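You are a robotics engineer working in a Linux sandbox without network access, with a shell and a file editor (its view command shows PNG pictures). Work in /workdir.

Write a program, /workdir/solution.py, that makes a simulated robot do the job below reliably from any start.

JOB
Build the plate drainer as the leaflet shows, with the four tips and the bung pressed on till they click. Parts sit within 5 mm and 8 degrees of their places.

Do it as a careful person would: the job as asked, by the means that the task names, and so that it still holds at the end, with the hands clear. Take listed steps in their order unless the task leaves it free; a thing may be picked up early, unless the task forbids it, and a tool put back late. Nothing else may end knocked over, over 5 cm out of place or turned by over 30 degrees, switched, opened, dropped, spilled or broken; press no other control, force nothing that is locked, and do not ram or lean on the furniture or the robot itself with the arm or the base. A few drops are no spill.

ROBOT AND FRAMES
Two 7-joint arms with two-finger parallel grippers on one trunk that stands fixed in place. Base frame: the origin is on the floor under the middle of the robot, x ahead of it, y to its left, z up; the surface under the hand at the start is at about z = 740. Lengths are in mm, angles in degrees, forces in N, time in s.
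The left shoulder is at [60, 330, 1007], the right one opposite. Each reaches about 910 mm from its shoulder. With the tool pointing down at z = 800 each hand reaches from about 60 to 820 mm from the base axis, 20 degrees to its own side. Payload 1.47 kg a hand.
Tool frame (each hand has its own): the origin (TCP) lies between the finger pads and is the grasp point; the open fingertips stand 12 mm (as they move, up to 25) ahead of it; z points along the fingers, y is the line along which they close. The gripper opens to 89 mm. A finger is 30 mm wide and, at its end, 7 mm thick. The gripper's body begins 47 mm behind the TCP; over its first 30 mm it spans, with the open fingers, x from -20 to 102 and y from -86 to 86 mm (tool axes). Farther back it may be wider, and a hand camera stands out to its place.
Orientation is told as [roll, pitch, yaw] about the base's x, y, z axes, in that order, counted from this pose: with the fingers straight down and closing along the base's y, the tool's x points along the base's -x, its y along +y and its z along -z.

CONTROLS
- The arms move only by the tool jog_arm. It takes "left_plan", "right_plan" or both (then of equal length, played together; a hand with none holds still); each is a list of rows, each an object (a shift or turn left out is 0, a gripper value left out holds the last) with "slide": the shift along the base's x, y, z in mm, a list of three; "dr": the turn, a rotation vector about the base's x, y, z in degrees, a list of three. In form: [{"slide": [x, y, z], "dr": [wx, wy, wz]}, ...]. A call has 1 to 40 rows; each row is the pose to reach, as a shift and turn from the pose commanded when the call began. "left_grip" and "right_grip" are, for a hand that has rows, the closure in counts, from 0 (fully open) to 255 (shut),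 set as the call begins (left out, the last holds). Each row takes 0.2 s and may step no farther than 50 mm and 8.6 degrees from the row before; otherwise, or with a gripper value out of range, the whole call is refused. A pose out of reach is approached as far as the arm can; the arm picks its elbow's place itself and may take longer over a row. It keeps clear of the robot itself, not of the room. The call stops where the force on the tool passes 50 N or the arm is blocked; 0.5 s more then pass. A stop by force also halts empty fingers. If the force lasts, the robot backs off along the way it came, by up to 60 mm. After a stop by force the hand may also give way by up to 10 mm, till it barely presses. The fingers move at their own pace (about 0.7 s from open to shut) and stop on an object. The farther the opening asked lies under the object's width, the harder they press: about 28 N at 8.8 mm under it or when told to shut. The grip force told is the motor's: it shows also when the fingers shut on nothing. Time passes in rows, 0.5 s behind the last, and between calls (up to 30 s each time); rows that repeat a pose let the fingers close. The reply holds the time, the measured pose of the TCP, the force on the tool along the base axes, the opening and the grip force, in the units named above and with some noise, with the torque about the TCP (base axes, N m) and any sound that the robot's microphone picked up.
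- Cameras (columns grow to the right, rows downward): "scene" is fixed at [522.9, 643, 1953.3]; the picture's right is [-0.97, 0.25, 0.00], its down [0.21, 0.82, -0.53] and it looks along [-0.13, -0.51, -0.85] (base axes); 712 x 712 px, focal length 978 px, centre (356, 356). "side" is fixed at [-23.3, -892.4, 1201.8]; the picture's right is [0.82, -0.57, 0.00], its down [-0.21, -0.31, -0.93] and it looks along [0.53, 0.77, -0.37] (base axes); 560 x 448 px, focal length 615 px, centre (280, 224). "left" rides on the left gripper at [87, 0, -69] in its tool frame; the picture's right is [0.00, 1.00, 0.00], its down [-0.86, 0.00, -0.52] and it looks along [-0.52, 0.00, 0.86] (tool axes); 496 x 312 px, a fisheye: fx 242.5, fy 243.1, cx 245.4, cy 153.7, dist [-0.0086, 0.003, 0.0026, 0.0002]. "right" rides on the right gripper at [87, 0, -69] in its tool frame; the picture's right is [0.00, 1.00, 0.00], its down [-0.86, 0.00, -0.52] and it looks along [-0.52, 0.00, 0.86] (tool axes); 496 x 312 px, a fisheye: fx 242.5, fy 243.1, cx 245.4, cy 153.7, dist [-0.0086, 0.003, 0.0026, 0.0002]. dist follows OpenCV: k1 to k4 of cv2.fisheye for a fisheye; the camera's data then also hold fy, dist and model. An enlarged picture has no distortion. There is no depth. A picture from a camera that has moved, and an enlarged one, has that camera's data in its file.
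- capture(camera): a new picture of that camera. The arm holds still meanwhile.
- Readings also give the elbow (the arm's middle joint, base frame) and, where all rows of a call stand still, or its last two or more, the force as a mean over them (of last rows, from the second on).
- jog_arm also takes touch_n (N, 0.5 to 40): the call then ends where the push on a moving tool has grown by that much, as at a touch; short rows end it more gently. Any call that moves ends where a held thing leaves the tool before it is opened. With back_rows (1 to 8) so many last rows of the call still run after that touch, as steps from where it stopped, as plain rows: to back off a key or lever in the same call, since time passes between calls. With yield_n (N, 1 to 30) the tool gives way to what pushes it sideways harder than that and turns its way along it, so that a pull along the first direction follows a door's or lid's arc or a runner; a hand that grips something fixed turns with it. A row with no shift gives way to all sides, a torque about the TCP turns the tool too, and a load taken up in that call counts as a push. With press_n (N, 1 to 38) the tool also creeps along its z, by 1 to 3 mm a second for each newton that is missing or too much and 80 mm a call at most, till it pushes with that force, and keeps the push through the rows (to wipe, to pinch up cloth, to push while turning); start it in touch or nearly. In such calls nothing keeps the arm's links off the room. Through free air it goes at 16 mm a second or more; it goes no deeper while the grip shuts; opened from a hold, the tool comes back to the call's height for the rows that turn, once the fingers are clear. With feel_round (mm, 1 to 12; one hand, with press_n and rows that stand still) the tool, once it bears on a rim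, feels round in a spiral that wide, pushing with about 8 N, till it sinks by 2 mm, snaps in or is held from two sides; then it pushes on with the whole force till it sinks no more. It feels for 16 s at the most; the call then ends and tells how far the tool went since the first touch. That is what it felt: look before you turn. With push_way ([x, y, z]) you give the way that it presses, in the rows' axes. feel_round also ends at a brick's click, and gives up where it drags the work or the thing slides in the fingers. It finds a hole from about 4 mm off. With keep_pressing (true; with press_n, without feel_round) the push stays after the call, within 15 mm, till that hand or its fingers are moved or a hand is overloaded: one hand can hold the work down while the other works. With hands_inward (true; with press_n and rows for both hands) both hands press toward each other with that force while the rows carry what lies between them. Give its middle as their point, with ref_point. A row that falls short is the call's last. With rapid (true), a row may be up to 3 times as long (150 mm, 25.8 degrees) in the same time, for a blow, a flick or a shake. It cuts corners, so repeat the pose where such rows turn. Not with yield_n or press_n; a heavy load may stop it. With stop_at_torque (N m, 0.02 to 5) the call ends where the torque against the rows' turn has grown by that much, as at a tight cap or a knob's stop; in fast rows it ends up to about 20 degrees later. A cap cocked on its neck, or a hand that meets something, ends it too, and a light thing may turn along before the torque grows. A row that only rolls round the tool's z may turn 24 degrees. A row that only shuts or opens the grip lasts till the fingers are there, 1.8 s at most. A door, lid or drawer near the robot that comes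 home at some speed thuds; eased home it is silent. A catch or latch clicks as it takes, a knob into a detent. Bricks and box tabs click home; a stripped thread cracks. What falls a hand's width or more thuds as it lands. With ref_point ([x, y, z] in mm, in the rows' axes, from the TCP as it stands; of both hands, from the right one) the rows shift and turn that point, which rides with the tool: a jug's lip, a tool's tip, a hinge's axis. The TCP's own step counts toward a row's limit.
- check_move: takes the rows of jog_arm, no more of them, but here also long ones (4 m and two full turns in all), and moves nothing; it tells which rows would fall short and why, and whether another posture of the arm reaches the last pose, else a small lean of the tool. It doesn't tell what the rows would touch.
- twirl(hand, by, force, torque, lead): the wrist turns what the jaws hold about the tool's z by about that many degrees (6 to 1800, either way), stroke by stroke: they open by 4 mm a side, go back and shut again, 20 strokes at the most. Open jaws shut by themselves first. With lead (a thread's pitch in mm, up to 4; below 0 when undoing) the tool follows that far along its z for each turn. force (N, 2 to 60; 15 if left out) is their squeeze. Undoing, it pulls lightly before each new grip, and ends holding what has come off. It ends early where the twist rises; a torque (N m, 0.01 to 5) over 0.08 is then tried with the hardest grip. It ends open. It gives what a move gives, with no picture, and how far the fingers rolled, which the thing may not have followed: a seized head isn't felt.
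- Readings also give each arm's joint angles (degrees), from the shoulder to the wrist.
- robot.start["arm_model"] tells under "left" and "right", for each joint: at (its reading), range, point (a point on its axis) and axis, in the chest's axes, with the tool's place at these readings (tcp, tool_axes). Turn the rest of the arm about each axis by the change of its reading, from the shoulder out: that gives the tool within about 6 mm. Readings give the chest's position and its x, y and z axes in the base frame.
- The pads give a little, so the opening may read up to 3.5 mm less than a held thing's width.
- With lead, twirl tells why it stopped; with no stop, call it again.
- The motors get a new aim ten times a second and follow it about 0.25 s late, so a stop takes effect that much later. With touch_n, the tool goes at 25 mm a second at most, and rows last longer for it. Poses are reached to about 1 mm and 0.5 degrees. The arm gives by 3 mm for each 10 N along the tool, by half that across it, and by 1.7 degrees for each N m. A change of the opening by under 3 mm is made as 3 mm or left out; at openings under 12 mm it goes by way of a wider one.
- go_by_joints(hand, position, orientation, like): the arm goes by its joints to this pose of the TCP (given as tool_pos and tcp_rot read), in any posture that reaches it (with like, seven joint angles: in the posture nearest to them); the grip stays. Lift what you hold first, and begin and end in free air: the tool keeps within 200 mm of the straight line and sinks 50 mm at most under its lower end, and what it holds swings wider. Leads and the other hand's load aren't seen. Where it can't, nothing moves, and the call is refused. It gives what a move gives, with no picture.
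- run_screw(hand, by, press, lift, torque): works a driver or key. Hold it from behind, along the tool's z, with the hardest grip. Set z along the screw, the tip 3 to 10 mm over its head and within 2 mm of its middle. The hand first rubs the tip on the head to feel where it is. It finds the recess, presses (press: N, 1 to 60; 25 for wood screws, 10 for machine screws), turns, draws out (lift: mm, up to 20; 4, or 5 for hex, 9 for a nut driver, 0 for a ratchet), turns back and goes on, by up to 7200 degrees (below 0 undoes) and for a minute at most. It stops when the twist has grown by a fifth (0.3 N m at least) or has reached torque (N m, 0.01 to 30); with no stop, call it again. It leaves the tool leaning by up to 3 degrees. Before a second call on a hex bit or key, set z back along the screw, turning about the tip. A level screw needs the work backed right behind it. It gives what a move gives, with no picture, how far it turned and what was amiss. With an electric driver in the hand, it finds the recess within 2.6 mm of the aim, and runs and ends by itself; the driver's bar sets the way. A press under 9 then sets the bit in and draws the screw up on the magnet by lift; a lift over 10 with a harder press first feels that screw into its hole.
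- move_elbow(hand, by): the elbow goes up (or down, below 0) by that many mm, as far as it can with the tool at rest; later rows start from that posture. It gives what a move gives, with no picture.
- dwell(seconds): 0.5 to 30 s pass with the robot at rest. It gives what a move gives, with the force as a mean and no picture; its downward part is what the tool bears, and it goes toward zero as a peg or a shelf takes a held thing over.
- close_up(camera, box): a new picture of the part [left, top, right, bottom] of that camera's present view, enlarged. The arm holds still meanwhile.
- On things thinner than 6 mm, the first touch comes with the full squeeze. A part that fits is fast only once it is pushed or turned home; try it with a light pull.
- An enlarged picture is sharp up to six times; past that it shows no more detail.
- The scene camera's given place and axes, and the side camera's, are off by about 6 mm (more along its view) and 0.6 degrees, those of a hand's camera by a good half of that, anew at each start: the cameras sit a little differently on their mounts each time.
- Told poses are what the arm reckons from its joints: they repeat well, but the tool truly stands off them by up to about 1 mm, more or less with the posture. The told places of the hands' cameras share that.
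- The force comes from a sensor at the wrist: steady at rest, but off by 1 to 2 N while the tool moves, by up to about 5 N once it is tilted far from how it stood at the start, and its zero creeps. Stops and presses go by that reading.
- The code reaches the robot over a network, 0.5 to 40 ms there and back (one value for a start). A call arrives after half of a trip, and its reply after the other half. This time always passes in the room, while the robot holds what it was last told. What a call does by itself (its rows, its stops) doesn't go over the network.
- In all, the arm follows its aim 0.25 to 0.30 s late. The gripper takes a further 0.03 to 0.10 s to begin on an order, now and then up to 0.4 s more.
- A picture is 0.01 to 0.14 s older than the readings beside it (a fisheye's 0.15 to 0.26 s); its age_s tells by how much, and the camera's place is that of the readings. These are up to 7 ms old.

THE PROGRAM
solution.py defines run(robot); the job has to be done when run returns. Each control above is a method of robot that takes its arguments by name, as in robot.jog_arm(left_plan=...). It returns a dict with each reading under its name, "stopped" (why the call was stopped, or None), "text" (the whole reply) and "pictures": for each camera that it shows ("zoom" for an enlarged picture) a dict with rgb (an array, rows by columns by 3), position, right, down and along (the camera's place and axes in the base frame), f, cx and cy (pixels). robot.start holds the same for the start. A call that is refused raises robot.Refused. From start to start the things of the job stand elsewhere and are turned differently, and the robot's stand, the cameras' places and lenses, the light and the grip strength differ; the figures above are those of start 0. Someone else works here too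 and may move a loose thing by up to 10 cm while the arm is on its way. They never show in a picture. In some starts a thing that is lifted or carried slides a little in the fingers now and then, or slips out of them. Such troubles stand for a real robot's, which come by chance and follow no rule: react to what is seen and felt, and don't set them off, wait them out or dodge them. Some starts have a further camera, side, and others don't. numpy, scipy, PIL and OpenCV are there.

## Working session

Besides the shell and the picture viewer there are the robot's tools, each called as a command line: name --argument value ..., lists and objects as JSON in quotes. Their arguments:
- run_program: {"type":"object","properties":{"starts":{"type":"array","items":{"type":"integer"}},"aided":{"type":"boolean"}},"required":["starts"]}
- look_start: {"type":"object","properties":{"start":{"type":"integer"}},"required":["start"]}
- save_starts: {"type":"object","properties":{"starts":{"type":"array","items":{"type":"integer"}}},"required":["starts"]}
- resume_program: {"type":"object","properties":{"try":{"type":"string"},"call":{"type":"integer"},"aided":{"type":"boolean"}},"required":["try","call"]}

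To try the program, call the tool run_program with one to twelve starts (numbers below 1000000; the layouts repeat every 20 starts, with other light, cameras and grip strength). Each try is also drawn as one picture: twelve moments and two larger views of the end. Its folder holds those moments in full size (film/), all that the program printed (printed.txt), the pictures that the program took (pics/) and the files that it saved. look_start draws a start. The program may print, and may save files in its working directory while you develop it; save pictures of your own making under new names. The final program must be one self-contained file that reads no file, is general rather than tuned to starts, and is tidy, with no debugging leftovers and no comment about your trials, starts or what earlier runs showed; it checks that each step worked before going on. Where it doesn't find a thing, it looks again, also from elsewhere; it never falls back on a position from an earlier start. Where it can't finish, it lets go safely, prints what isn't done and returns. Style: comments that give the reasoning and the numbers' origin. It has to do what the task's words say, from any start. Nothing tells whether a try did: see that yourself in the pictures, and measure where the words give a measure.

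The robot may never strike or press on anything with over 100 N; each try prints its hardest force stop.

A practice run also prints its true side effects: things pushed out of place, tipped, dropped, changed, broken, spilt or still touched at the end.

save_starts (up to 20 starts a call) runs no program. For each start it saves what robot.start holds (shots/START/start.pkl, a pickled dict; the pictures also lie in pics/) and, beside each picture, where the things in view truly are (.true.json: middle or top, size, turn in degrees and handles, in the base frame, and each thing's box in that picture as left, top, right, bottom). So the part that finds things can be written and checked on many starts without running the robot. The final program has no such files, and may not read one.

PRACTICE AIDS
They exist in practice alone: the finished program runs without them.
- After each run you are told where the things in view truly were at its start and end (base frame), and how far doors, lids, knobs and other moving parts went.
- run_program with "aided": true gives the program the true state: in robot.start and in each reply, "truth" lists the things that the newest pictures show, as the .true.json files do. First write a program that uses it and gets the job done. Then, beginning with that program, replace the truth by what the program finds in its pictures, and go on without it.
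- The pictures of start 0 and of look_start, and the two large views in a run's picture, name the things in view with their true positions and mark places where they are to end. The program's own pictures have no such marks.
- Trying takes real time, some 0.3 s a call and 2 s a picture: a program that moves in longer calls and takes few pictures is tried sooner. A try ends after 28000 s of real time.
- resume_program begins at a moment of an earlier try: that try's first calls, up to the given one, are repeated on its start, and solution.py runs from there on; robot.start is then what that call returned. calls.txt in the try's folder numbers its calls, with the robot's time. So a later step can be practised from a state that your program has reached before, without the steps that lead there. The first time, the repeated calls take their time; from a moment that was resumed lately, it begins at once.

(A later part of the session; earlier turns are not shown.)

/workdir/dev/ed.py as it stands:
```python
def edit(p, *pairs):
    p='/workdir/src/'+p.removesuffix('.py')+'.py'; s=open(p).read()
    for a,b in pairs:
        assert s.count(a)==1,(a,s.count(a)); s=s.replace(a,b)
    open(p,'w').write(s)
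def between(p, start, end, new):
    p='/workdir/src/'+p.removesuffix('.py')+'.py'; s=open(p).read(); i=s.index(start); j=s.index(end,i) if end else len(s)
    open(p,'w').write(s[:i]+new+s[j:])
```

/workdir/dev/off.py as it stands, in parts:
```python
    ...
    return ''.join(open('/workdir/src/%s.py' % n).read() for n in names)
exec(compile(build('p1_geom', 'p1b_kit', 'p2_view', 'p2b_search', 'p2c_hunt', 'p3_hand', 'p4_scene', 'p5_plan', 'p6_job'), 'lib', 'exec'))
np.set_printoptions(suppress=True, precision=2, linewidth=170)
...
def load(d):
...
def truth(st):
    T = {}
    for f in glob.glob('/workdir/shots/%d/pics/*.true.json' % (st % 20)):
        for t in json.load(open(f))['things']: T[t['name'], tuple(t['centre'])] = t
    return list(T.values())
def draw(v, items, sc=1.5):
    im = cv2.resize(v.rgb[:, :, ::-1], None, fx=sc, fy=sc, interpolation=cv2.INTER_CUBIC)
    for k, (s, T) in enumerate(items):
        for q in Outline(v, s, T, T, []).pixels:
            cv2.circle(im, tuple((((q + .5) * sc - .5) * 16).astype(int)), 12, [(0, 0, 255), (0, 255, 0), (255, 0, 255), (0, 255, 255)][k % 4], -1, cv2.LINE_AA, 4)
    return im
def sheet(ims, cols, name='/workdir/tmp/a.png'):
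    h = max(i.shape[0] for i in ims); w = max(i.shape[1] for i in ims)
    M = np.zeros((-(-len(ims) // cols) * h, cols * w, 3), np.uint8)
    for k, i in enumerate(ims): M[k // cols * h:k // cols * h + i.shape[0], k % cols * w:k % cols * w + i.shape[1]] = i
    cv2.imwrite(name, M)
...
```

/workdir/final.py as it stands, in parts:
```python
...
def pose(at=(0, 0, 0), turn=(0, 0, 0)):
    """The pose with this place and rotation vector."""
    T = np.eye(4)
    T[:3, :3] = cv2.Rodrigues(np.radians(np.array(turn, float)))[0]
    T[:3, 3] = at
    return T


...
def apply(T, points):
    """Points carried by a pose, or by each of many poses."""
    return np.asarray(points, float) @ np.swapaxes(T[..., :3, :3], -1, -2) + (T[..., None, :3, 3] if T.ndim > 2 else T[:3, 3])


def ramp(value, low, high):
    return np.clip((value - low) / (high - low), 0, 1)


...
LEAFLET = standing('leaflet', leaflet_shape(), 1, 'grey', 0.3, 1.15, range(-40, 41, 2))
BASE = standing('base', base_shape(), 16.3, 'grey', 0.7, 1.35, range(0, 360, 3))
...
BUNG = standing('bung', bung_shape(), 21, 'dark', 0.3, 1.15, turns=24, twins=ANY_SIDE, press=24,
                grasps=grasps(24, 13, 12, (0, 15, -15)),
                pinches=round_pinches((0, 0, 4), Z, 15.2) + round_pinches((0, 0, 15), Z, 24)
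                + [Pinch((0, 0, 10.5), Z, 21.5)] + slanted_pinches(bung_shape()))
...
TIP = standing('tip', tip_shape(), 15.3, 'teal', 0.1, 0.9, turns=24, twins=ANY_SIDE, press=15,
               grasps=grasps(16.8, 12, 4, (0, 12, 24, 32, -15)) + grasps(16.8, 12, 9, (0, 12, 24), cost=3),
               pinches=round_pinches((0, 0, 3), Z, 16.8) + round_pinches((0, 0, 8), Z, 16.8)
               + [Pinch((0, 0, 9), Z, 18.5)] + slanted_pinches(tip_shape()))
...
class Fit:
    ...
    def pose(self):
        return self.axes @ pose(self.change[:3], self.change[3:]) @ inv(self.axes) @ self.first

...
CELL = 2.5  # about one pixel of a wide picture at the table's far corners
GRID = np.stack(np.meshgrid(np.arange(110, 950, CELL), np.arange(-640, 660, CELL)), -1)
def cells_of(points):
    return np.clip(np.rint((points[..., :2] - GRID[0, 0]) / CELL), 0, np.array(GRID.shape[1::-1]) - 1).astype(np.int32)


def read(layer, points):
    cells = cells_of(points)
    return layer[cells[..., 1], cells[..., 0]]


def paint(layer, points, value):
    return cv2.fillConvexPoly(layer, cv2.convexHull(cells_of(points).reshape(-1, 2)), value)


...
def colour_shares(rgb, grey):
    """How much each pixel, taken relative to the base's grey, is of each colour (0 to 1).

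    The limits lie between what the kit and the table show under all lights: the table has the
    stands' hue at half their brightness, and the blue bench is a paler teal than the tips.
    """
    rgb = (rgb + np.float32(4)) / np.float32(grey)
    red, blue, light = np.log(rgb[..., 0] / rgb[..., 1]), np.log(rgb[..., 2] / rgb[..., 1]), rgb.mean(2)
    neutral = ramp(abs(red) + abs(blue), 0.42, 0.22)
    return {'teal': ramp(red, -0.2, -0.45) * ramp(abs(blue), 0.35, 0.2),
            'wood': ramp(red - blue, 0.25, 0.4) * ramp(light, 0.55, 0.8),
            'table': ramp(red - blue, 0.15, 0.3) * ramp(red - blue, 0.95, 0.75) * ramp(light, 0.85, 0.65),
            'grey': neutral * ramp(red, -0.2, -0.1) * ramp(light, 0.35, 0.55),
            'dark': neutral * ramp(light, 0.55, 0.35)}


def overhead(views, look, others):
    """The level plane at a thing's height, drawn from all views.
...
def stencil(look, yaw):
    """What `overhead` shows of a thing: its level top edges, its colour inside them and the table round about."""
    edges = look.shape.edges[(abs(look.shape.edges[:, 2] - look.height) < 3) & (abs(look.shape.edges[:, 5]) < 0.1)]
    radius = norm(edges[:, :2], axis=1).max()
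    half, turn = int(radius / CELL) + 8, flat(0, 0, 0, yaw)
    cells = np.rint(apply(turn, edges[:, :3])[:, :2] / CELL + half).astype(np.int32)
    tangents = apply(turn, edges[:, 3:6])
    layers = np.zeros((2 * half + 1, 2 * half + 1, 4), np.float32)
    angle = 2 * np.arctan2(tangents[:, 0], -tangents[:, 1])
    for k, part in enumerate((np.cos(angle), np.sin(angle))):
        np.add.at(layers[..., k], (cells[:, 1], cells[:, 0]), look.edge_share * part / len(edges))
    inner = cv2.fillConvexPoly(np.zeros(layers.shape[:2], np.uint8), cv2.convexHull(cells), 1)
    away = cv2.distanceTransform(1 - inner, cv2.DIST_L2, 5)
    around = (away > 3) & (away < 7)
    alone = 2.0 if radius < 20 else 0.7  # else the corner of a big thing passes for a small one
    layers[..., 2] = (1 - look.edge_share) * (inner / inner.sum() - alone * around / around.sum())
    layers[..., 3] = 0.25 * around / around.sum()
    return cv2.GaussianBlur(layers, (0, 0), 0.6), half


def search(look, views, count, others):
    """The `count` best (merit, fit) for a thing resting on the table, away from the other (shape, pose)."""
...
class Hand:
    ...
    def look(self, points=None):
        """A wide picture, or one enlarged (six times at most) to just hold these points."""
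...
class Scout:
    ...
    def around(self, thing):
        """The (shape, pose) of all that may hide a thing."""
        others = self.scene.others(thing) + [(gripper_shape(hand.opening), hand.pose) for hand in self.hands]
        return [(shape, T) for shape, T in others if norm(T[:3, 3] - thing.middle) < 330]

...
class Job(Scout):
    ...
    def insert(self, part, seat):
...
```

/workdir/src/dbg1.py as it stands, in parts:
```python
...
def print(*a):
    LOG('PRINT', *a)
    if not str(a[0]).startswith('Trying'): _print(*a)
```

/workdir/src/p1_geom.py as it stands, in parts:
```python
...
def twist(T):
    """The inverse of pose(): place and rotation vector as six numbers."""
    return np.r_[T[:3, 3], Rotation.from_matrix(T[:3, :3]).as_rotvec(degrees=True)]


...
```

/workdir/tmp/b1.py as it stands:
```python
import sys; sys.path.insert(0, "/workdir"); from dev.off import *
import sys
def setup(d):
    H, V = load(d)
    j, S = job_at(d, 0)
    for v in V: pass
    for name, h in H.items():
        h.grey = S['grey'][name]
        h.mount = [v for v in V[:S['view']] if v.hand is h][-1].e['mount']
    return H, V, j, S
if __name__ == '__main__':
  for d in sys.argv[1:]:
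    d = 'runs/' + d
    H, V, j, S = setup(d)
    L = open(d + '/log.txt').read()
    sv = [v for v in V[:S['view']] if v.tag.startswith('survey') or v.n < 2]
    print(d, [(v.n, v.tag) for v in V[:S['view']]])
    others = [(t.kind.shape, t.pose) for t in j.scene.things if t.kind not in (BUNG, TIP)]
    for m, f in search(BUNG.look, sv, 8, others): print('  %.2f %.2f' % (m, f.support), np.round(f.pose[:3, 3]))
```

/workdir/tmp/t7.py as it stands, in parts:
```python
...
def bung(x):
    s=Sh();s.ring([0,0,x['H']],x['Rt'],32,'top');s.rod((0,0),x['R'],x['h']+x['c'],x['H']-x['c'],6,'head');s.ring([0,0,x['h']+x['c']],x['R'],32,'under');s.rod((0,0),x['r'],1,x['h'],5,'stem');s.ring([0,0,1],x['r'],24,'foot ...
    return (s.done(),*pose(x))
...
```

View /workdir/tmp/a.png

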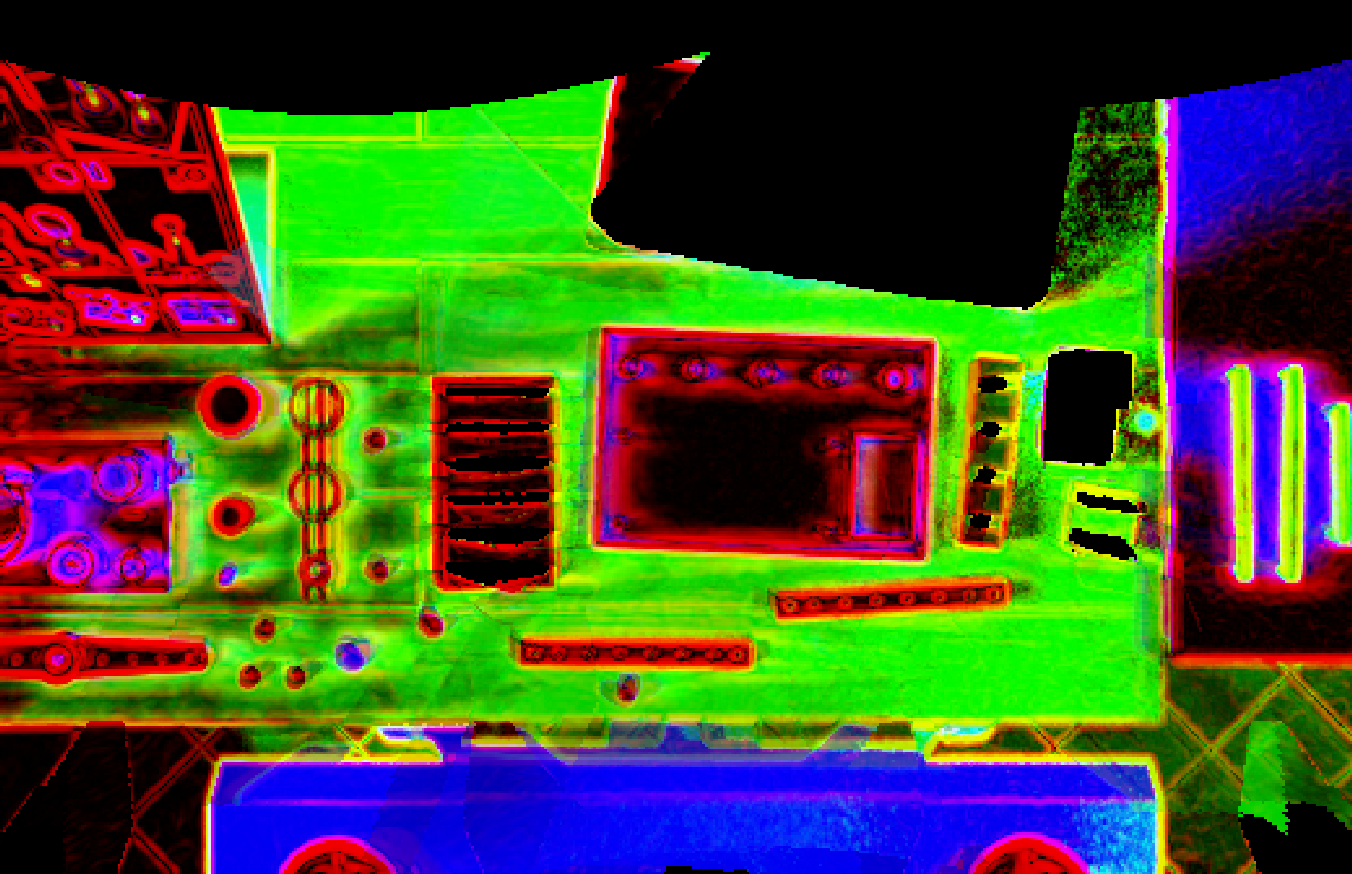

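```bash
cd /workdir; sed -n '/def side_view/,$p' src/p5_plan.py; sed -n '/^class Fit/,/^def shift_over/p' src/p2_view.py; sed -n '/^def bung_shape/,/^def /p' src/p1_geom.py; cat src/e_survey.py | head -40
```

```text
    def side_view(self, hand, part):
        """The tool pose from which a free hand sees most squarely what the other one holds, or None."""
        holder = part.parent
        tools = np.array([tool_pose((0, 0, 0), heading, lean) for heading in range(0, 360, 15) for lean in (-28, -14, 0)] * 2)
        cameras, distances = tools @ hand.mount, np.repeat([310, 380], len(tools) // 2)
        tools[:, :3, 3] = part.middle - distances[:, None] * cameras[:, :3, 2] - cameras[:, :3, 3]
        tools[:, 2, 3] = np.maximum(tools[:, 2, 3], CRUISE + 28)
        toward_own_side = (tools[:, 1, 3] - holder.pose[1, 3]) * hand.side
        costs = hand.effort(tools) / 2 - 12 * abs(cameras[:, :3, 2] @ holder.pose[:3, 1]) + distances / 40 - toward_own_side / 40
        for T in tools[np.argsort(costs)[:np.isfinite(costs).sum()]]:
            points = apply(inv(holder.pose) @ T, hand_bulk(89))
            if self.scene.crowding(T, 89) < 2.5 and hand_shape(round(holder.opening)).distance(points[::5]) > 25:
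                return T
        return None

    def viewpoint(self, hand, target, azimuth):
        """The (cost, tool pose) for a look at the target from above and from that side."""
        tools = np.array([cruising(tool_pose((0, 0, 0), heading, lean), [(-16, 0, 26)])
                          for heading in range(0, 360, 20) for lean in (0, 15, 30)])
        tools, radii = np.tile(tools, (4, 1, 1)), np.repeat([150, 110, 70, 20], len(tools))
        eyes = target[:2] + radii[:, None] * flat(0, 0, 0, azimuth)[:2, 0]
        tools[:, :2, 3] = eyes - (tools @ hand.mount)[:, :2, 3]
        cameras = tools @ hand.mount
        aside = angle_between(unit(target - cameras[:, :3, 3]), cameras[:, :3, 2])
        costs = hand.effort(tools) / 2 + (aside / 18) ** 2 + (150 - radii) / 25
        return next(((costs[k], tools[k]) for k in np.argsort(costs)
                     if costs[k] < 15 and self.scene.crowding(tools[k], 89) < 2.5), (15, None))
class Fit:
    """The pose near `T` at which a shape matches the views best.

    `play` is how far it may be off (one standard deviation): shifts along and turns about `axes`.
    `support` is the share of the expected outline that is really there, and `information` the
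    inverse covariance that the pictures alone give.
    """

    def __init__(self, shape, T, views, play, axes=None, others=()):
        self.axes = T @ pose(shape.edges[:, :3].mean(0)) if axes is None else axes
        self.shape, self.first, self.views, self.others = shape, T, views, others
        self.play, self.change = np.maximum(play, 1e-3), np.zeros(6)
        self.support, self.seen, self.information = 0.0, 0, np.zeros((6, 6))
        self.sample()
        for reach in (1.6, 1.1, 0.8, 0.7):
            self.refine(reach)

    @property
    def pose(self):
        return self.axes @ pose(self.change[:3], self.change[3:]) @ inv(self.axes) @ self.first

    def outlines(self):
        T, axes = self.pose, self.axes @ pose(self.change[:3])
        found = [Outline(view, self.shape, T, axes, self.others) for view in self.views]
        return [outline for outline in found if len(outline.pixels) > 3]

    def sample(self):
        """Try poses all over the play, so that refining does not settle on a neighbouring edge."""
        tables = []
        for o in self.outlines():
            span = int(min(3 * norm(o.shifts * self.play, axis=1).max(), 150)) + 3
            few = slice(None, None, 1 + len(o.pixels) // 400)
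            likeness = o.view.profiles(o.pixels[few], o.normals[few], np.arange(-span, span + 1.0))[1]
            tables.append((likeness, o.shifts[few], span, np.median(o.scale)))
        random = np.random.default_rng(0)
        for spread, blur in ((1.2, 0.8), (0.5, 0.5), (0.2, 0.3)) if tables else ():
            tries = np.vstack([self.change, self.change + spread * self.play * random.normal(size=(2500, 6))])
            score = []
            for likeness, shifts, span, scale in tables:
                smooth = cv2.GaussianBlur(likeness, (0, 1), max(blur * scale, 0.7))
                columns = np.clip(np.rint(tries @ shifts.T).astype(int) + span, 0, 2 * span)
                score.append(smooth[np.arange(len(shifts)), columns])
            self.change = tries[(np.hstack(score).mean(1) - 0.003 * ((tries / self.play) ** 2).sum(1)).argmax()]

    def refine(self, reach):
        outlines = self.outlines()
        if not outlines:
            return
        offset, clear = map(np.concatenate, zip(*(o.nearest_edges(reach) for o in outlines)))
        shifts, scale = np.vstack([o.shifts for o in outlines]), np.concatenate([o.scale for o in outlines])
        # Neighbouring points share their errors (chamfers, blur), so each counts as good to 0.6 mm only.
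        trust = clear / (1 + (0.6 * scale) ** 2)
        step = np.zeros(6)
        for _ in range(6):
            miss = (offset - shifts @ step) / np.maximum(0.35 * reach * scale, 0.5)
            weighted = shifts.T * trust / (1 + miss ** 2)
            self.information = weighted @ shifts
            step = np.linalg.solve(self.information + np.diag(self.play ** -2.0),
                                   weighted @ offset - self.change / self.play ** 2)
        self.change = self.change + step
        self.seen, self.support = len(clear), np.mean(clear / (1 + (miss / 2.5) ** 4))


def shift_over_hole(view, shape, T, hole):
def bung_shape():
    s = Shape(1.5)
    s.rod(0, 0, 7.6, 1, 9.5)
    s.rod(0, 0, 12, 9.5, 21)
    for z, radius in ((1, 7.6), (9.5, 12), (21, 12)):
        s.ring(0, 0, z, radius)
    return s


def prong_shape():
def run(robot):
    state = dict(robot.start)
    hands = [Hand(robot, n, state) for n in ('left', 'right')]
    base = None
    def upd():
        nonlocal base
        tr = state.get('truth') or []
        if isinstance(tr, dict): tr = tr.get('things') or sum([v if isinstance(v, list) else v.get('things', []) for v in tr.values() if isinstance(v, (list, dict))], [])
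        for t in tr:
            if 'drip base' in t['name']: base = t
    LOG(str(state.get('truth'))[:600]); upd()
    for h in hands:
        TAG[0] = 'start'; h.look()
    for h in hands:
        TAG[0] = 'survey'
        h.move(tool_pose((540, h.side * 330, 1030), 0, 31)); h.look()
        h.move(tool_pose((390, h.side * 380, 1030), 0, 10)); h.look()
    for h in hands:
        TAG[0] = 'survey'
        h.move(tool_pose((470, h.side * 60, 1020), 0, 15)); state.update(robot.capture(camera=h.name)); upd(); h.look()
        c = np.array(base['centre'], float); yaw = base['yaw']
        LOG(base)
        heads = sorted([yaw + 90 * k for k in range(4)], key=lambda a: abs(h.roll(tool_pose(c, a))))[:3]
        heads.sort(key=lambda a: h.roll(tool_pose(c, a)))
        for a in heads:
            T = tool_pose((c[0], c[1], 900), a)
            while h.stretch(T) > 625: T[:2, 3] += (h.shoulder - T[:3, 3])[:2] * .02
            h.move(T); TAG[0] = 'cal'; h.look(); TAG[0] = 'calz'; h.look(c + np.array([[70, 70, 0], [-70, -70, 0], [70, -70, 0], [-70, 70, 0]]))
        a = min((yaw, yaw + 180), key=lambda a: abs(h.roll(tool_pose(c, a))))
        T = tool_pose((c[0], c[1], 835), a) @ pose((30, 0, 0))
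        while h.stretch(T) > 630: T[:2, 3] += (h.shoulder - T[:3, 3])[:2] * .02
        h.move(raised(T, 65), T); TAG[0] = 'low'; h.look()
        for op in (89, 37):
            if op < 80: h.grip(op)
            TAG[0] = 'finger'
            P = gripper_shape(h.opening).edges[:, :3]
            for part in ([P[P[:, 1] > 0], P[P[:, 1] < 0]] if op > 80 else [P]): h.look(apply(h.pose, part))
        h.move(raised(T, 120), tool_pose((330, h.side * 500, 1020), h.side * 30), opening=89)
```

```bash
cd /workdir; cat > tmp/b4.py <<'E'
import sys; sys.path.insert(0, "/workdir"); sys.path.insert(0,'/workdir/tmp')
from b1 import *
import dev.off as O
old=O.colour_shares; olds=O.stencil
def mk(a,b,c,d_):
    def cs(rgb,grey):
        r=old(rgb,grey)
        rgb = (rgb + np.float32(4)) / np.float32(grey)
        red, blue, light = np.log(rgb[..., 0] / rgb[..., 1]), np.log(rgb[..., 2] / rgb[..., 1]), rgb.mean(2)
        r['dark']=ramp(abs(red)+abs(blue),a,b)*ramp(light,c,d_)
        return r
    return cs
def ms(w):
    def st(look,yaw):
        L,h=olds(look,yaw); L[...,3]*=w/.25; return L,h
    return st
for d in ['runs/026_start3','runs/020_start23','runs/026_start0','runs/025_start12']+sorted(glob.glob('runs/024_start2*')):
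    try: H,V,j,S=setup(d)
    except Exception as e: continue
    P=[t for t in j.scene.things if t.kind is BUNG]
    P=P[0].pose[:3,3] if P and not d.endswith('start3') else np.array([545,-443,740.])
    others=[(t.kind.shape,t.pose) for t in j.scene.things if t.kind not in (BUNG,TIP)]
    sv=[v for v in V[:22] if v.tag.startswith('survey') or v.n in (4,13)]
    out=[]
    for cs,w in ((mk(.5,.33,.7,.5),.25), (mk(.5,.33,.7,.5),.7), (mk(.55,.35,.7,.5),.7)):
        O.colour_shares=cs; O.stencil=ms(w)
        R=search(BUNG.look,sv,8,others)
        k=[i for i,(m,f) in enumerate(R) if norm(f.pose[:2,3]-P[:2])<9]
        out.append('rank %s true %.2f false %s'%(k[:1], R[k[0]][0] if k else 0, np.array([m for i,(m,f) in enumerate(R) if i not in k][:4])))
    print(d[5:],' | '.join(out),flush=True)
E
python3 tmp/b4.py
```

```text
026_start3 rank [] true 0.00 false [1.01 0.87 0.85 0.82] | rank [] true 0.00 false [1.4  1.03 1.02 0.93] | rank [] true 0.00 false [1.36 1.03 1.02 0.94]
020_start23 rank [1] true 1.08 false [1.12 1.   0.92 0.88] | rank [2] true 1.40 false [1.53 1.41 1.23 1.11] | rank [1] true 1.41 false [1.43 1.33 1.06 1.04]
026_start0 rank [0] true 1.27 false [0.92 0.78 0.76 0.73] | rank [0] true 1.71 false [1.34 1.06 1.04 0.95] | rank [0] true 1.72 false [1.29 1.05 1.04 0.95]
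025_start12 rank [0] true 1.37 false [1.04 0.71 0.7  0.66] | rank [0] true 1.82 false [1.46 1.07 1.02 0.99] | rank [0] true 1.77 false [1.37 1.   0.94 0.88]
024_start20 rank [0] true 1.36 false [1.14 1.05 0.87 0.86] | rank [0] true 1.80 false [1.57 1.25 1.15 1.09] | rank [0] true 1.81 false [1.49 1.19 1.07 1.02]
024_start22 rank [0] true 1.31 false [1.12 0.85 0.82 0.69] | rank [0] true 1.70 false [1.52 1.15 1.1  1.04] | rank [0] true 1.72 false [1.42 1.11 1.09 0.95]
024_start25 rank [0] true 1.33 false [1.05 0.82 0.75 0.74] | rank [0] true 1.75 false [1.44 1.14 1.   0.93] | rank [0] true 1.77 false [1.34 1.11 0.97 0.93]
024_start26 rank [0] true 1.17 false [0.94 0.87 0.85 0.85] | rank [0] true 1.60 false [1.28 1.21 1.09 1.08] | rank [0] true 1.60 false [1.2  1.16 1.06 1.05]
024_start27 rank [0] true 1.26 false [0.83 0.76 0.73 0.67] | rank [0] true 1.71 false [1.17 1.09 1.04 1.01] | rank [0] true 1.69 false [1.1  1.08 1.05 0.94]
024_start28 rank [0] true 1.31 false [1.03 0.8  0.8  0.74] | rank [0] true 1.74 false [1.41 1.23 1.15 1.1 ] | rank [0] true 1.76 false [1.3  1.11 0.99 0.94]
024_start29 rank [0] true 1.08 false [0.95 0.86 0.86 0.76] | rank [0] true 1.51 false [1.04 0.9  0.87 0.86] | rank [0] true 1.52 false [0.85 0.85 0.84 0.82]
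```

```bash
cd /workdir; cat > tmp/b5.py <<'E'
import sys; sys.path.insert(0, "/workdir"); sys.path.insert(0,'/workdir/tmp')
from b1 import *
import dev.off as O
exec(open('tmp/b4.py').read().split('for d in')[0].split('import dev.off as O')[1])
O.colour_shares=mk(.5,.33,.7,.5)
d='runs/026_start3'
H,V,j,S=setup(d)
others=[(t.kind.shape,t.pose) for t in j.scene.things if t.kind not in (BUNG,TIP)]
sv=[v for v in V[:22] if v.tag.startswith('survey') or v.n in (4,13)]
L=overhead(sv,BUNG.look,others)
c=cells_of(np.array([545,-443.]))
pat,h=O.stencil(BUNG.look,0)
W=L[c[1]-h:c[1]+h+1,c[0]-h:c[0]+h+1]
np.set_printoptions(linewidth=200)
print((W*pat).sum((0,1)))
print(np.int32(W[...,2]*9.9)); print(np.int32(W[...,3]*9.9)); print(np.sign(np.round(pat[...,2],4)).astype(int)[h])
E
python3 tmp/b5.py
```

```text
[0.07 0.06 0.02 0.09]
[[8 8 9 9 9 9 9 9 9 9 9 9 8 9 8 8 9 9 8 9 9 9 9 9 9]
 [7 8 8 9 9 9 9 9 9 9 9 9 9 9 9 9 9 9 9 9 9 9 9 9 9]
 [7 8 9 9 9 9 9 9 9 9 9 9 9 9 9 9 9 9 9 9 9 9 9 9 9]
 [4 5 5 5 7 6 8 8 8 8 8 8 8 8 8 9 6 7 9 9 9 9 9 9 9]
 [4 4 4 4 5 5 5 5 5 5 5 4 4 5 5 5 4 4 9 7 8 9 9 9 9]
 [0 0 0 0 0 0 0 0 0 0 0 0 0 0 0 0 0 0 0 0 0 0 0 0 0]
 [0 0 0 0 0 0 0 0 0 0 0 0 0 0 0 0 0 0 0 0 0 0 0 0 0]
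 [0 0 0 0 0 0 0 0 0 0 0 0 0 0 0 0 0 0 0 0 0 0 0 0 0]
 [0 0 0 0 0 0 0 0 0 1 2 3 2 0 0 0 0 0 0 0 0 0 0 0 0]
 [0 0 0 0 0 0 0 0 0 3 4 8 8 6 3 0 0 0 0 0 0 0 0 0 0]
 [0 0 0 0 0 0 0 0 3 5 8 9 8 9 7 1 0 0 0 0 0 0 0 0 0]
 [0 0 0 0 0 0 0 2 4 8 8 8 9 9 9 2 0 0 0 0 0 0 0 0 0]
 [0 0 0 0 0 0 0 0 3 8 9 6 9 9 9 2 1 0 0 0 0 0 0 0 0]
 [0 0 0 0 0 0 0 0 5 7 8 9 8 9 8 4 4 0 0 0 0 0 0 0 0]
 [0 0 0 0 0 0 0 0 0 4 8 9 8 8 4 4 2 0 0 0 0 0 0 0 0]
 [0 0 0 0 0 0 0 0 0 2 5 7 8 5 4 2 0 0 0 0 0 0 0 0 0]
 [0 0 0 0 0 0 0 0 0 0 0 3 3 4 4 0 0 0 0 0 0 0 0 0 0]
 [0 0 0 0 0 0 0 0 0 0 0 0 1 1 0 0 0 0 0 0 0 0 0 0 0]
 [0 0 0 0 0 0 0 0 0 0 0 0 0 0 0 0 0 0 0 0 0 0 0 0 0]
 [0 0 0 0 0 0 0 0 0 0 0 0 0 0 0 0 0 0 0 0 0 0 0 0 0]
 [0 0 0 0 0 0 0 0 0 0 0 0 0 0 0 0 0 0 0 0 0 0 0 0 0]
 [0 0 0 0 0 0 0 0 0 0 0 0 0 0 0 0 0 0 0 0 0 0 0 0 0]
 [0 0 0 0 0 0 0 0 0 0 0 0 0 0 0 0 0 0 0 0 0 0 0 0 0]
 [0 0 0 0 0 0 0 0 0 0 0 0 0 0 0 0 0 0 0 0 0 0 0 0 0]
 [0 0 0 0 0 0 0 6 9 0 0 0 0 0 0 0 0 0 0 0 0 0 0 0 0]]
[[0 0 0 0 0 0 0 0 0 0 0 0 0 0 0 0 0 0 0 0 0 0 0 0 0]
 [0 0 0 0 0 0 0 0 0 0 0 0 0 0 0 0 0 0 0 0 0 0 0 0 0]
 [5 5 5 3 2 2 1 0 0 0 0 0 0 0 0 0 0 2 0 0 0 0 0 0 0]
 [5 5 5 5 5 5 5 5 5 5 5 5 4 4 4 4 4 4 0 0 0 0 0 0 0]
 [6 8 9 9 9 9 9 9 9 9 9 7 6 6 8 6 7 9 5 9 9 9 8 9 8]
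 [9 9 9 9 9 9 9 9 9 9 9 9 9 9 9 9 9 9 9 9 9 9 9 9 9]
 [6 6 4 6 6 6 6 5 6 8 8 9 9 9 9 7 7 6 9 9 9 9 9 9 9]
 [4 4 2 2 3 2 2 3 7 8 9 9 9 9 9 8 5 4 4 1 4 4 1 5 6]
 [1 2 1 0 0 0 0 3 5 7 9 9 9 9 9 9 5 3 1 0 0 0 0 1 4]
 [5 6 2 1 2 2 1 6 7 9 9 9 9 9 9 9 8 2 3 0 0 0 2 4 6]
 [2 2 2 1 3 2 6 8 9 9 9 8 9 8 9 9 9 6 6 1 0 0 4 2 3]
 [2 3 1 0 1 5 9 9 9 9 9 9 9 7 9 9 9 9 8 1 1 0 2 1 2]
 [3 3 2 2 1 3 7 9 9 9 9 9 9 8 9 9 9 9 6 0 5 3 1 1 4]
 [4 4 4 2 0 3 7 9 9 9 8 9 9 9 9 9 9 9 5 0 0 0 3 3 2]
 [4 4 2 1 0 2 1 6 9 9 8 9 9 9 9 9 7 9 9 2 0 1 5 6 0]
 [6 4 2 2 3 2 2 7 9 9 9 9 9 9 9 8 8 5 8 6 3 4 4 1 1]
 [3 4 3 4 4 1 1 2 7 9 9 9 9 9 8 6 5 4 5 7 4 4 4 0 3]
 [6 4 2 3 1 1 1 1 7 7 9 8 8 4 7 6 5 7 5 6 3 2 6 6 5]
 [6 6 0 0 0 0 0 1 7 7 9 6 5 6 8 6 6 9 9 9 0 0 0 0 0]
 [5 5 4 4 3 3 0 0 2 5 2 5 8 6 0 3 1 0 0 0 0 0 0 0 0]
 [3 3 2 5 3 3 0 2 0 4 8 7 7 2 1 1 3 0 0 0 0 0 0 0 0]
 [3 4 2 7 6 4 7 3 0 5 5 1 2 1 0 1 3 0 0 0 0 0 0 0 0]
 [6 9 7 5 7 8 8 5 2 1 8 2 0 3 7 4 4 0 0 0 0 0 0 0 0]
 [6 7 8 5 7 7 7 3 7 9 9 9 8 9 9 9 9 0 0 0 0 0 0 0 0]
 [9 9 9 6 9 9 9 9 9 0 0 0 0 0 0 0 0 0 0 0 0 0 0 0 0]]
[-1 -1 -1 -1 -1  0  1  1  1  1  1  1  1  1  1  1  1  1  1  0 -1 -1 -1 -1 -1]
```

```bash
cd /workdir; cat > tmp/b6.py <<'E'
import sys; sys.path.insert(0, "/workdir"); sys.path.insert(0,'/workdir/tmp')
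from b1 import *
import dev.off as O
exec(open('tmp/b4.py').read().split('for d in')[0].split('import dev.off as O')[1])
D=[]
for d in sorted(glob.glob('runs/02[0456]_start*')):
    try: H,V,j,S=setup(d)
    except Exception as e: continue
    P=[t for t in j.scene.things if t.kind is BUNG]
    P=P[0].pose[:3,3] if P and not d.endswith('start3') else np.array([545,-443,740.])
    others=[(t.kind.shape,t.pose) for t in j.scene.things if t.kind not in (BUNG,TIP)]
    sv=[v for v in V[:22] if v.tag.startswith('survey') or v.n in (4,13)]
    Ls=[]
    for cs in (old, mk(.5,.3,.7,.5), mk(.45,.25,.7,.5)):
        O.colour_shares=cs; Ls.append(overhead(sv,BUNG.look,others).astype(np.float16))
    m=np.ones(GRID.shape[:2],np.uint8)
    for s,T in others: paint(m,apply(T,s.edges[:,:3]),0)
    D.append((d[5:],P,Ls,m))
pickle.dump(D,open('tmp/bung.pkl','wb')); print(len(D))
E
python3 tmp/b6.py; cat > tmp/b7.py <<'E'
import sys; sys.path.insert(0, "/workdir"); from dev.off import *
D=pickle.load(open('tmp/bung.pkl','rb'))
base,h=stencil(BUNG.look,0)
r=np.hypot(*np.mgrid[-h:h+1,-h:h+1])*CELL
def ev(c,es,rin,r0,r1,alone,w):
    pat=np.zeros_like(base); pat[...,:2]=base[...,:2]/.3*es
    inner=r<=rin; around=(r>r0)&(r<r1)
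    pat[...,2]=(1-es)*(inner/inner.sum()-alone*around/around.sum()); pat[...,3]=w*around/around.sum()
    out=[]
    for name,P,Ls,m in D:
        sc=cv2.matchTemplate(cv2.copyMakeBorder(Ls[c].astype(np.float32),*[h]*4,cv2.BORDER_CONSTANT),pat,cv2.TM_CCORR)*m
        near=norm(GRID-P[:2],axis=2)
        t=sc[near<8].max(); pk=(sc==cv2.dilate(sc,np.ones((13,13))))&(near>20)
        out.append(int((sc[pk]>t).sum()))
    return out
for c in (1,2):
  for r0,r1 in ((19,30),(15,21),(14,19)):
    for alone,w in ((2,.25),(1,.25),(1,.7),(.5,.7),(2,.7)):
        o=ev(c,.3,11,r0,r1,alone,w); print(c,r0,r1,alone,w,{D[i][0]:k for i,k in enumerate(o) if k},flush=True)
E
python3 tmp/b7.py
```

```text
34
1 19 30 2 0.25 {'026_start3': 9}
1 19 30 1 0.25 {'020_start23': 1, '026_start3': 12}
1 19 30 1 0.7 {'020_start23': 2, '026_start3': 27}
1 19 30 0.5 0.7 {'020_start23': 2, '026_start3': 18}
1 19 30 2 0.7 {'020_start23': 2, '026_start3': 66}
1 15 21 2 0.25 {'026_start3': 1}
1 15 21 1 0.25 {'026_start3': 2}
1 15 21 1 0.7 {'026_start3': 3}
1 15 21 0.5 0.7 {'026_start3': 8}
1 15 21 2 0.7 {'026_start3': 2}
1 14 19 2 0.25 {}
1 14 19 1 0.25 {}
1 14 19 1 0.7 {'026_start3': 3}
1 14 19 0.5 0.7 {'026_start3': 4}
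1 14 19 2 0.7 {}
2 19 30 2 0.25 {'020_start23': 2, '026_start3': 16}
2 19 30 1 0.25 {'020_start23': 2, '026_start3': 23}
2 19 30 1 0.7 {'020_start23': 2, '026_start3': 80}
2 19 30 0.5 0.7 {'020_start23': 2, '024_start22': 1, '026_start3': 86}
2 19 30 2 0.7 {'020_start23': 2, '026_start3': 97}
2 15 21 2 0.25 {'026_start3': 3}
2 15 21 1 0.25 {'026_start3': 6}
2 15 21 1 0.7 {'026_start3': 7}
2 15 21 0.5 0.7 {'026_start3': 17}
2 15 21 2 0.7 {'026_start3': 3}
2 14 19 2 0.25 {'026_start3': 1}
2 14 19 1 0.25 {'026_start3': 4}
2 14 19 1 0.7 {'026_start3': 3}
2 14 19 0.5 0.7 {'026_start3': 10}
2 14 19 2 0.7 {'026_start3': 2}
```

```bash
cd /workdir; cat > tmp/edit.py <<'E'
import sys; sys.path.insert(0,'dev')
from ed import *
edit('p2b_search',
("""    neutral = ramp(abs(red) + abs(blue), 0.42, 0.22)
""", """    tint = abs(red) + abs(blue)
"""),
("""            'grey': neutral * ramp(red, -0.2, -0.1) * ramp(light, 0.35, 0.55),
            'dark': neutral * ramp(light, 0.55, 0.35)}""",
"""            'grey': ramp(tint, 0.42, 0.22) * ramp(red, -0.2, -0.1) * ramp(light, 0.35, 0.55),
            'dark': ramp(tint, 0.5, 0.3) * ramp(light, 0.7, 0.5)}"""),
("""    around = (away > 3) & (away < 7)
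""", """    # Beyond the table's edge the floor is dark, too: round a dark thing, only the nearest 7 mm count.
    around = (away > 0.9) & (away < 3) if look.colour == 'dark' else (away > 3) & (away < 7)
"""))
E
python3 tmp/edit.py; cat > tmp/b8.py <<'E'
import sys; sys.path.insert(0, "/workdir"); sys.path.insert(0,'/workdir/tmp')
from b1 import *
for d in sorted(glob.glob('runs/02[0456]_start*')):
    try: H,V,j,S=setup(d)
    except Exception as e: continue
    P=[t for t in j.scene.things if t.kind is BUNG]
    P=P[0].pose[:3,3] if P and not d.endswith('start3') else np.array([545,-443,740.])
    others=[(t.kind.shape,t.pose) for t in j.scene.things if t.kind not in (BUNG,TIP)]
    sv=[v for v in V[:22] if v.tag.startswith('survey') or v.n in (4,13)]
    R=search(BUNG.look,sv,3,others)
    print(d[5:],[('T' if norm(f.pose[:2,3]-P[:2])<9 else '')+'%.2f/%.2f'%(m,f.support) for m,f in R],flush=True)
E
python3 tmp/b8.py
```

```text
020_start11 ['T1.00/0.38', '0.67/0.31', '0.62/0.21']
020_start12 ['T1.05/0.42', '0.73/0.44', '0.53/0.20']
020_start13 ['T0.94/0.34', '0.63/0.19', '0.62/0.24']
020_start14 ['T1.24/0.57', '0.73/0.26', '0.67/0.29']
020_start15 ['T1.14/0.50', '0.75/0.21', '0.69/0.35']
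020_start16 ['T1.20/0.40', '0.66/0.31', '0.63/0.21']
020_start17 ['T1.21/0.40', '0.86/0.27', '0.82/0.38']
020_start18 ['T1.23/0.54', '0.64/0.27', '0.63/0.23']
020_start19 ['T1.40/0.55', '0.69/0.19', '0.66/0.31']
020_start21 ['T1.07/0.39', '0.77/0.45', '0.71/0.24']
020_start23 ['T1.19/0.42', '0.85/0.27', '0.76/0.39']
020_start24 ['T1.07/0.44', '0.72/0.28', '0.71/0.33']
024_start20 ['T1.14/0.42', '0.90/0.50', '0.76/0.31']
024_start22 ['T1.18/0.48', '0.74/0.41', '0.69/0.36']
024_start25 ['T1.19/0.43', '0.70/0.33', '0.69/0.28']
024_start26 ['T0.94/0.33', '0.67/0.19', '0.62/0.29']
024_start27 ['T0.98/0.43', '0.63/0.30', '0.61/0.18']
024_start28 ['T1.04/0.41', '0.73/0.29', '0.69/0.37']
024_start29 ['T0.85/0.27', '0.79/0.46', '0.63/0.31']
024_start30 ['T1.25/0.49', '0.88/0.30', '0.75/0.43']
024_start31 ['T1.26/0.51', '0.76/0.41', '0.64/0.26']
024_start44 ['T1.13/0.39', '0.73/0.36', '0.54/0.23']
024_start51 ['T1.02/0.40', '0.79/0.46', '0.69/0.39']
024_start64 ['T1.13/0.51', '0.66/0.28', '0.57/0.21']
025_start11 ['T1.03/0.38', '0.75/0.37', '0.66/0.26']
025_start12 ['T1.16/0.50', '0.66/0.33', '0.59/0.27']
025_start13 ['T1.03/0.37', '0.69/0.36', '0.65/0.19']
025_start2 ['T1.35/0.55', '0.84/0.25', '0.79/0.42']
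026_start0 ['T1.08/0.39', '0.62/0.24', '0.60/0.22']
026_start11 ['T0.97/0.35', '0.68/0.28', '0.60/0.26']
026_start3 ['T0.84/0.31', '0.74/0.36', '0.72/0.20']
026_start5 ['T1.36/0.57', '0.62/0.34', '0.61/0.30']
026_start6 ['T1.11/0.42', '0.90/0.49', '0.62/0.18']
026_start7 ['T0.96/0.40', '0.63/0.33', '0.54/0.18']
```

```bash
cd /workdir; python3 - <<'E'
import sys; sys.path.insert(0, "/workdir"); from dev.off import *
import collections
C=collections.defaultdict(list)
for s in range(20):
    for t in truth(s):
        c=t['centre']; z=c[2]+t['size'][2]/2 if 'size' in t else c[2]
        C[t['name']].append((s,int(c[0]),int(c[1]),int(z)))
for k,v in C.items():
    a=np.array(v); print(k[:50], len(v), 'x',a[:,1].min(),a[:,1].max(),'|y|',abs(a[:,2]).min(),abs(a[:,2]).max(),'top',a[:,3].max())
E
sed -n '/def risk/,/^def low_way/p' src/p4_scene.py
```

```text
drip base 20 x 432 610 |y| 2 122 top 768
hoop rail 40 x 223 436 |y| 11 295 top 762
plate hoop 120 x 332 722 |y| 151 401 top 851
glass prong 80 x 341 694 |y| 91 320 top 858
cutlery holder 20 x 517 792 |y| 188 446 top 828
cutlery divider 40 x 303 611 |y| 177 408 top 846
    def risk(self, *but):
        """How bad it would be to drop a part there: by walls and tall things, among hoops, or off the table."""
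        terrain, tangle = self.terrain(*but), np.zeros_like(self.safe)
        for thing in self.known(*but):
            if thing.kind in (HOOP, LEAFLET):
                paint(tangle, thing.points, 1)
        layers = [(4.0, tangle, 20), (2.0, terrain > TABLE + 70, 50), (0.7, terrain > TABLE + 12, 15),
                  (1.5, 1 - self.safe, 35), (2.0, 1 - self.safe, 5)]
        return cv2.blur(sum(weight * widened(np.uint8(layer), by) for weight, layer, by in layers), (9, 9))

    def crowding(self, T, opening, but=None):
        """A cost for each thing within 14 mm of the hand; infinite if one would touch it."""
        points = apply(T, hand_bulk(opening))
        if points[:, 2].min() < TABLE + 0.5:
            return np.inf
        cost = 6.0 * read(self.clutter, points[points[:, 2] < TABLE + 45]).any()
        for thing in self.known(but):
            gap = gap_to(thing.kind.shape, apply(inv(thing.pose), points))
            if gap < 1.5:
                return np.inf
            cost += ((14 - gap) / 6) ** 2
        return cost


def gap_to(shape, points):
    """The distance from the points to a shape, if it is under 14 mm."""
    near = points[((points > shape.bounds[0] - 14) & (points < shape.bounds[1] + 14)).all(1)]
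    return min(shape.distance(near), 14) if len(near) else 14


def lift_needed(terrain, points):
    """By how much a set of points (or each of many sets) must rise to be above the terrain."""
    return (read(terrain, points) - points[..., 2]).max(-1)


def bulk_of(hand, part):
    """Points on a hand and on what it holds, in the tool frame."""
    points = hand_bulk(round(hand.opening))[::7]
    return points if part is None else np.vstack([points, apply(part.local, part.kind.shape.edges[::3, :3])])


def low_way(scene, hand, part, goal):
```

```bash
cd /workdir; python3 - <<'E'
import sys; sys.path.insert(0, "/workdir"); from dev.off import *
ims=[]
for s in range(20):
    im=cv2.imread(glob.glob('shots/%d/pics/*scene.png'%s)[0]); im=cv2.resize(im,None,fx=.5,fy=.5,interpolation=cv2.INTER_AREA); cv2.putText(im,str(s),(4,20),0,.7,(0,255,255),2); ims.append(im)
sheet(ims,5)
E
```

```text
(no output)
```

View /workdir/tmp/a.png

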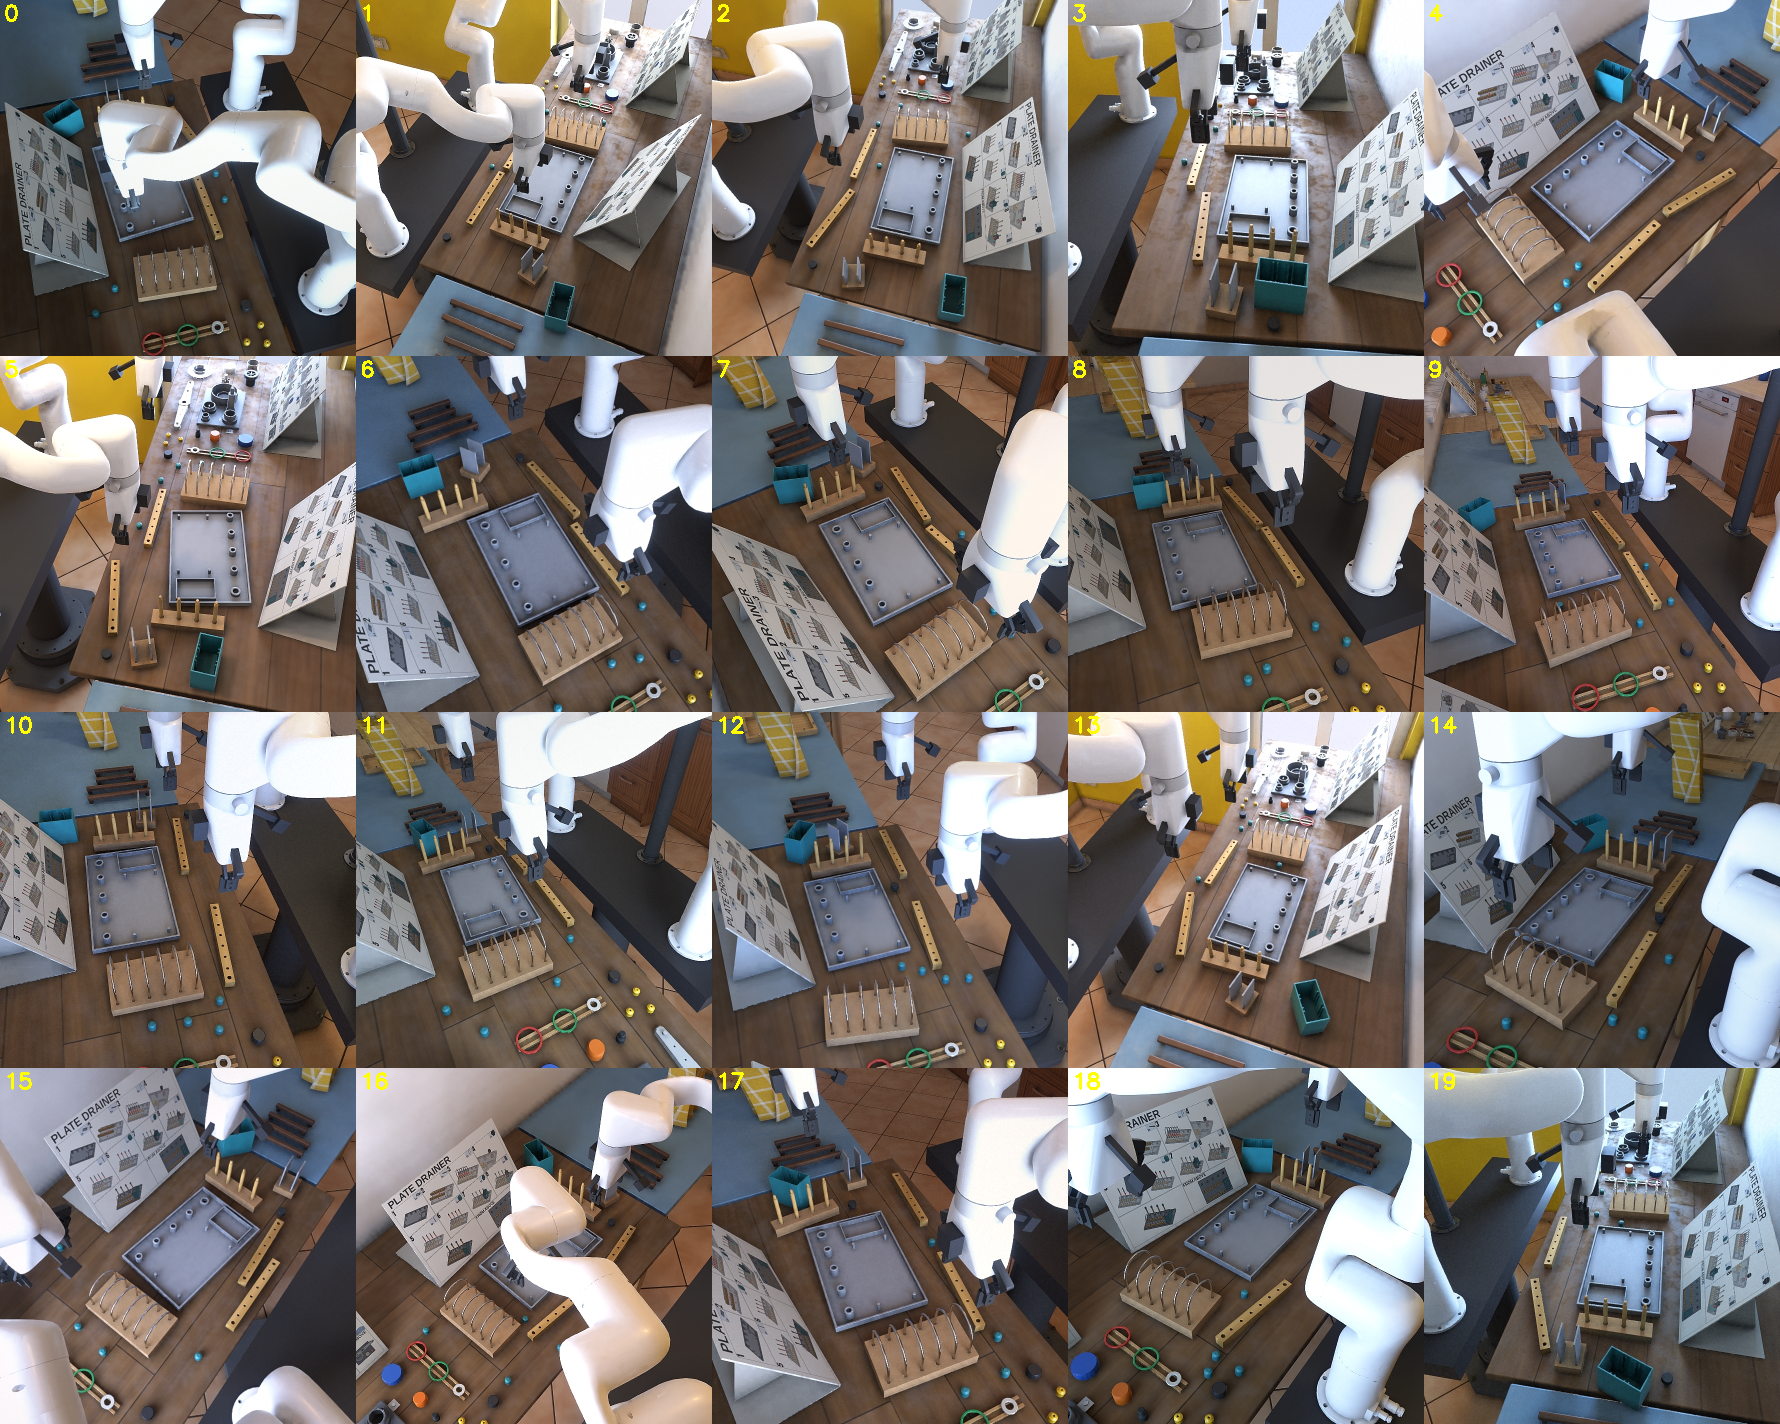

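```bash
cd /workdir; sed -n '/^def leaflet_shape/,/^def /p' src/p1_geom.py; cat > tmp/b9.py <<'E'
import sys; sys.path.insert(0, "/workdir"); sys.path.insert(0,'/workdir/tmp')
from b1 import *
ims=[]
for d in sorted(glob.glob('runs/02[46]_start*'))[::2]:
    try: H,V,j,S=setup(d)
    except Exception as e: continue
    sv=[v for v in V[:22] if v.tag.startswith('survey') or v.n in (4,13)]
    R=search(LEAFLET.look,sv,3,[(BASE.shape,j.base.pose)])
    print(d[5:],[('%.2f/%.2f'%(m,f.support), np.round(twist(f.pose))[[0,1,5]].tolist()) for m,f in R],flush=True)
    ims.append(draw(V[0],[(LEAFLET.shape,f.pose) for m,f in R[:2]],1.0))
sheet(ims,3)
E
python3 tmp/b9.py
```

```text
def leaflet_shape():
    """An A3 card that leans back by 30 degrees from its lower edge, with its prop behind it."""
    s = Shape(8.0, opaque=False)
    s.line((0, -214, 1), (0, 214, 1))
    for y in (-214, 214):
        s.line((0, y, 1), (150, y, 260))
        s.line((1, y, 1), (40, y, 1))
    for x in np.arange(0, 150, 7.5):
        s.solid((x + 180) / 2, 0, (180 - x) / 2, 214, 0, 1.73 * x + 8)
    return s


def fingertip(opening):
024_start20 [('1.26/0.59', [590.0, -46.0, 2.0]), ('0.89/0.22', [330.0, -85.0, 5.0])]
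024_start25 [('1.55/0.75', [798.0, -16.0, -8.0])]
024_start27 [('1.35/0.64', [612.0, 220.0, 4.0]), ('1.00/0.35', [332.0, 141.0, -4.0])]
024_start29 [('1.38/0.66', [693.0, 19.0, 5.0]), ('0.87/0.20', [372.0, -5.0, 4.0])]
024_start31 [('1.39/0.65', [675.0, -94.0, -1.0]), ('0.93/0.25', [360.0, -122.0, -3.0])]
024_start51 [('1.32/0.58', [673.0, -102.0, -3.0]), ('0.93/0.34', [354.0, -116.0, -5.0])]
026_start0 [('1.27/0.59', [591.0, -51.0, 2.0]), ('0.94/0.29', [328.0, -63.0, 6.0])]
026_start3 [('1.51/0.77', [690.0, -126.0, -9.0]), ('0.92/0.25', [412.0, -85.0, -2.0])]
026_start6 [('1.27/0.57', [701.0, -10.0, 1.0]), ('0.99/0.32', [352.0, -54.0, -0.0])]
```

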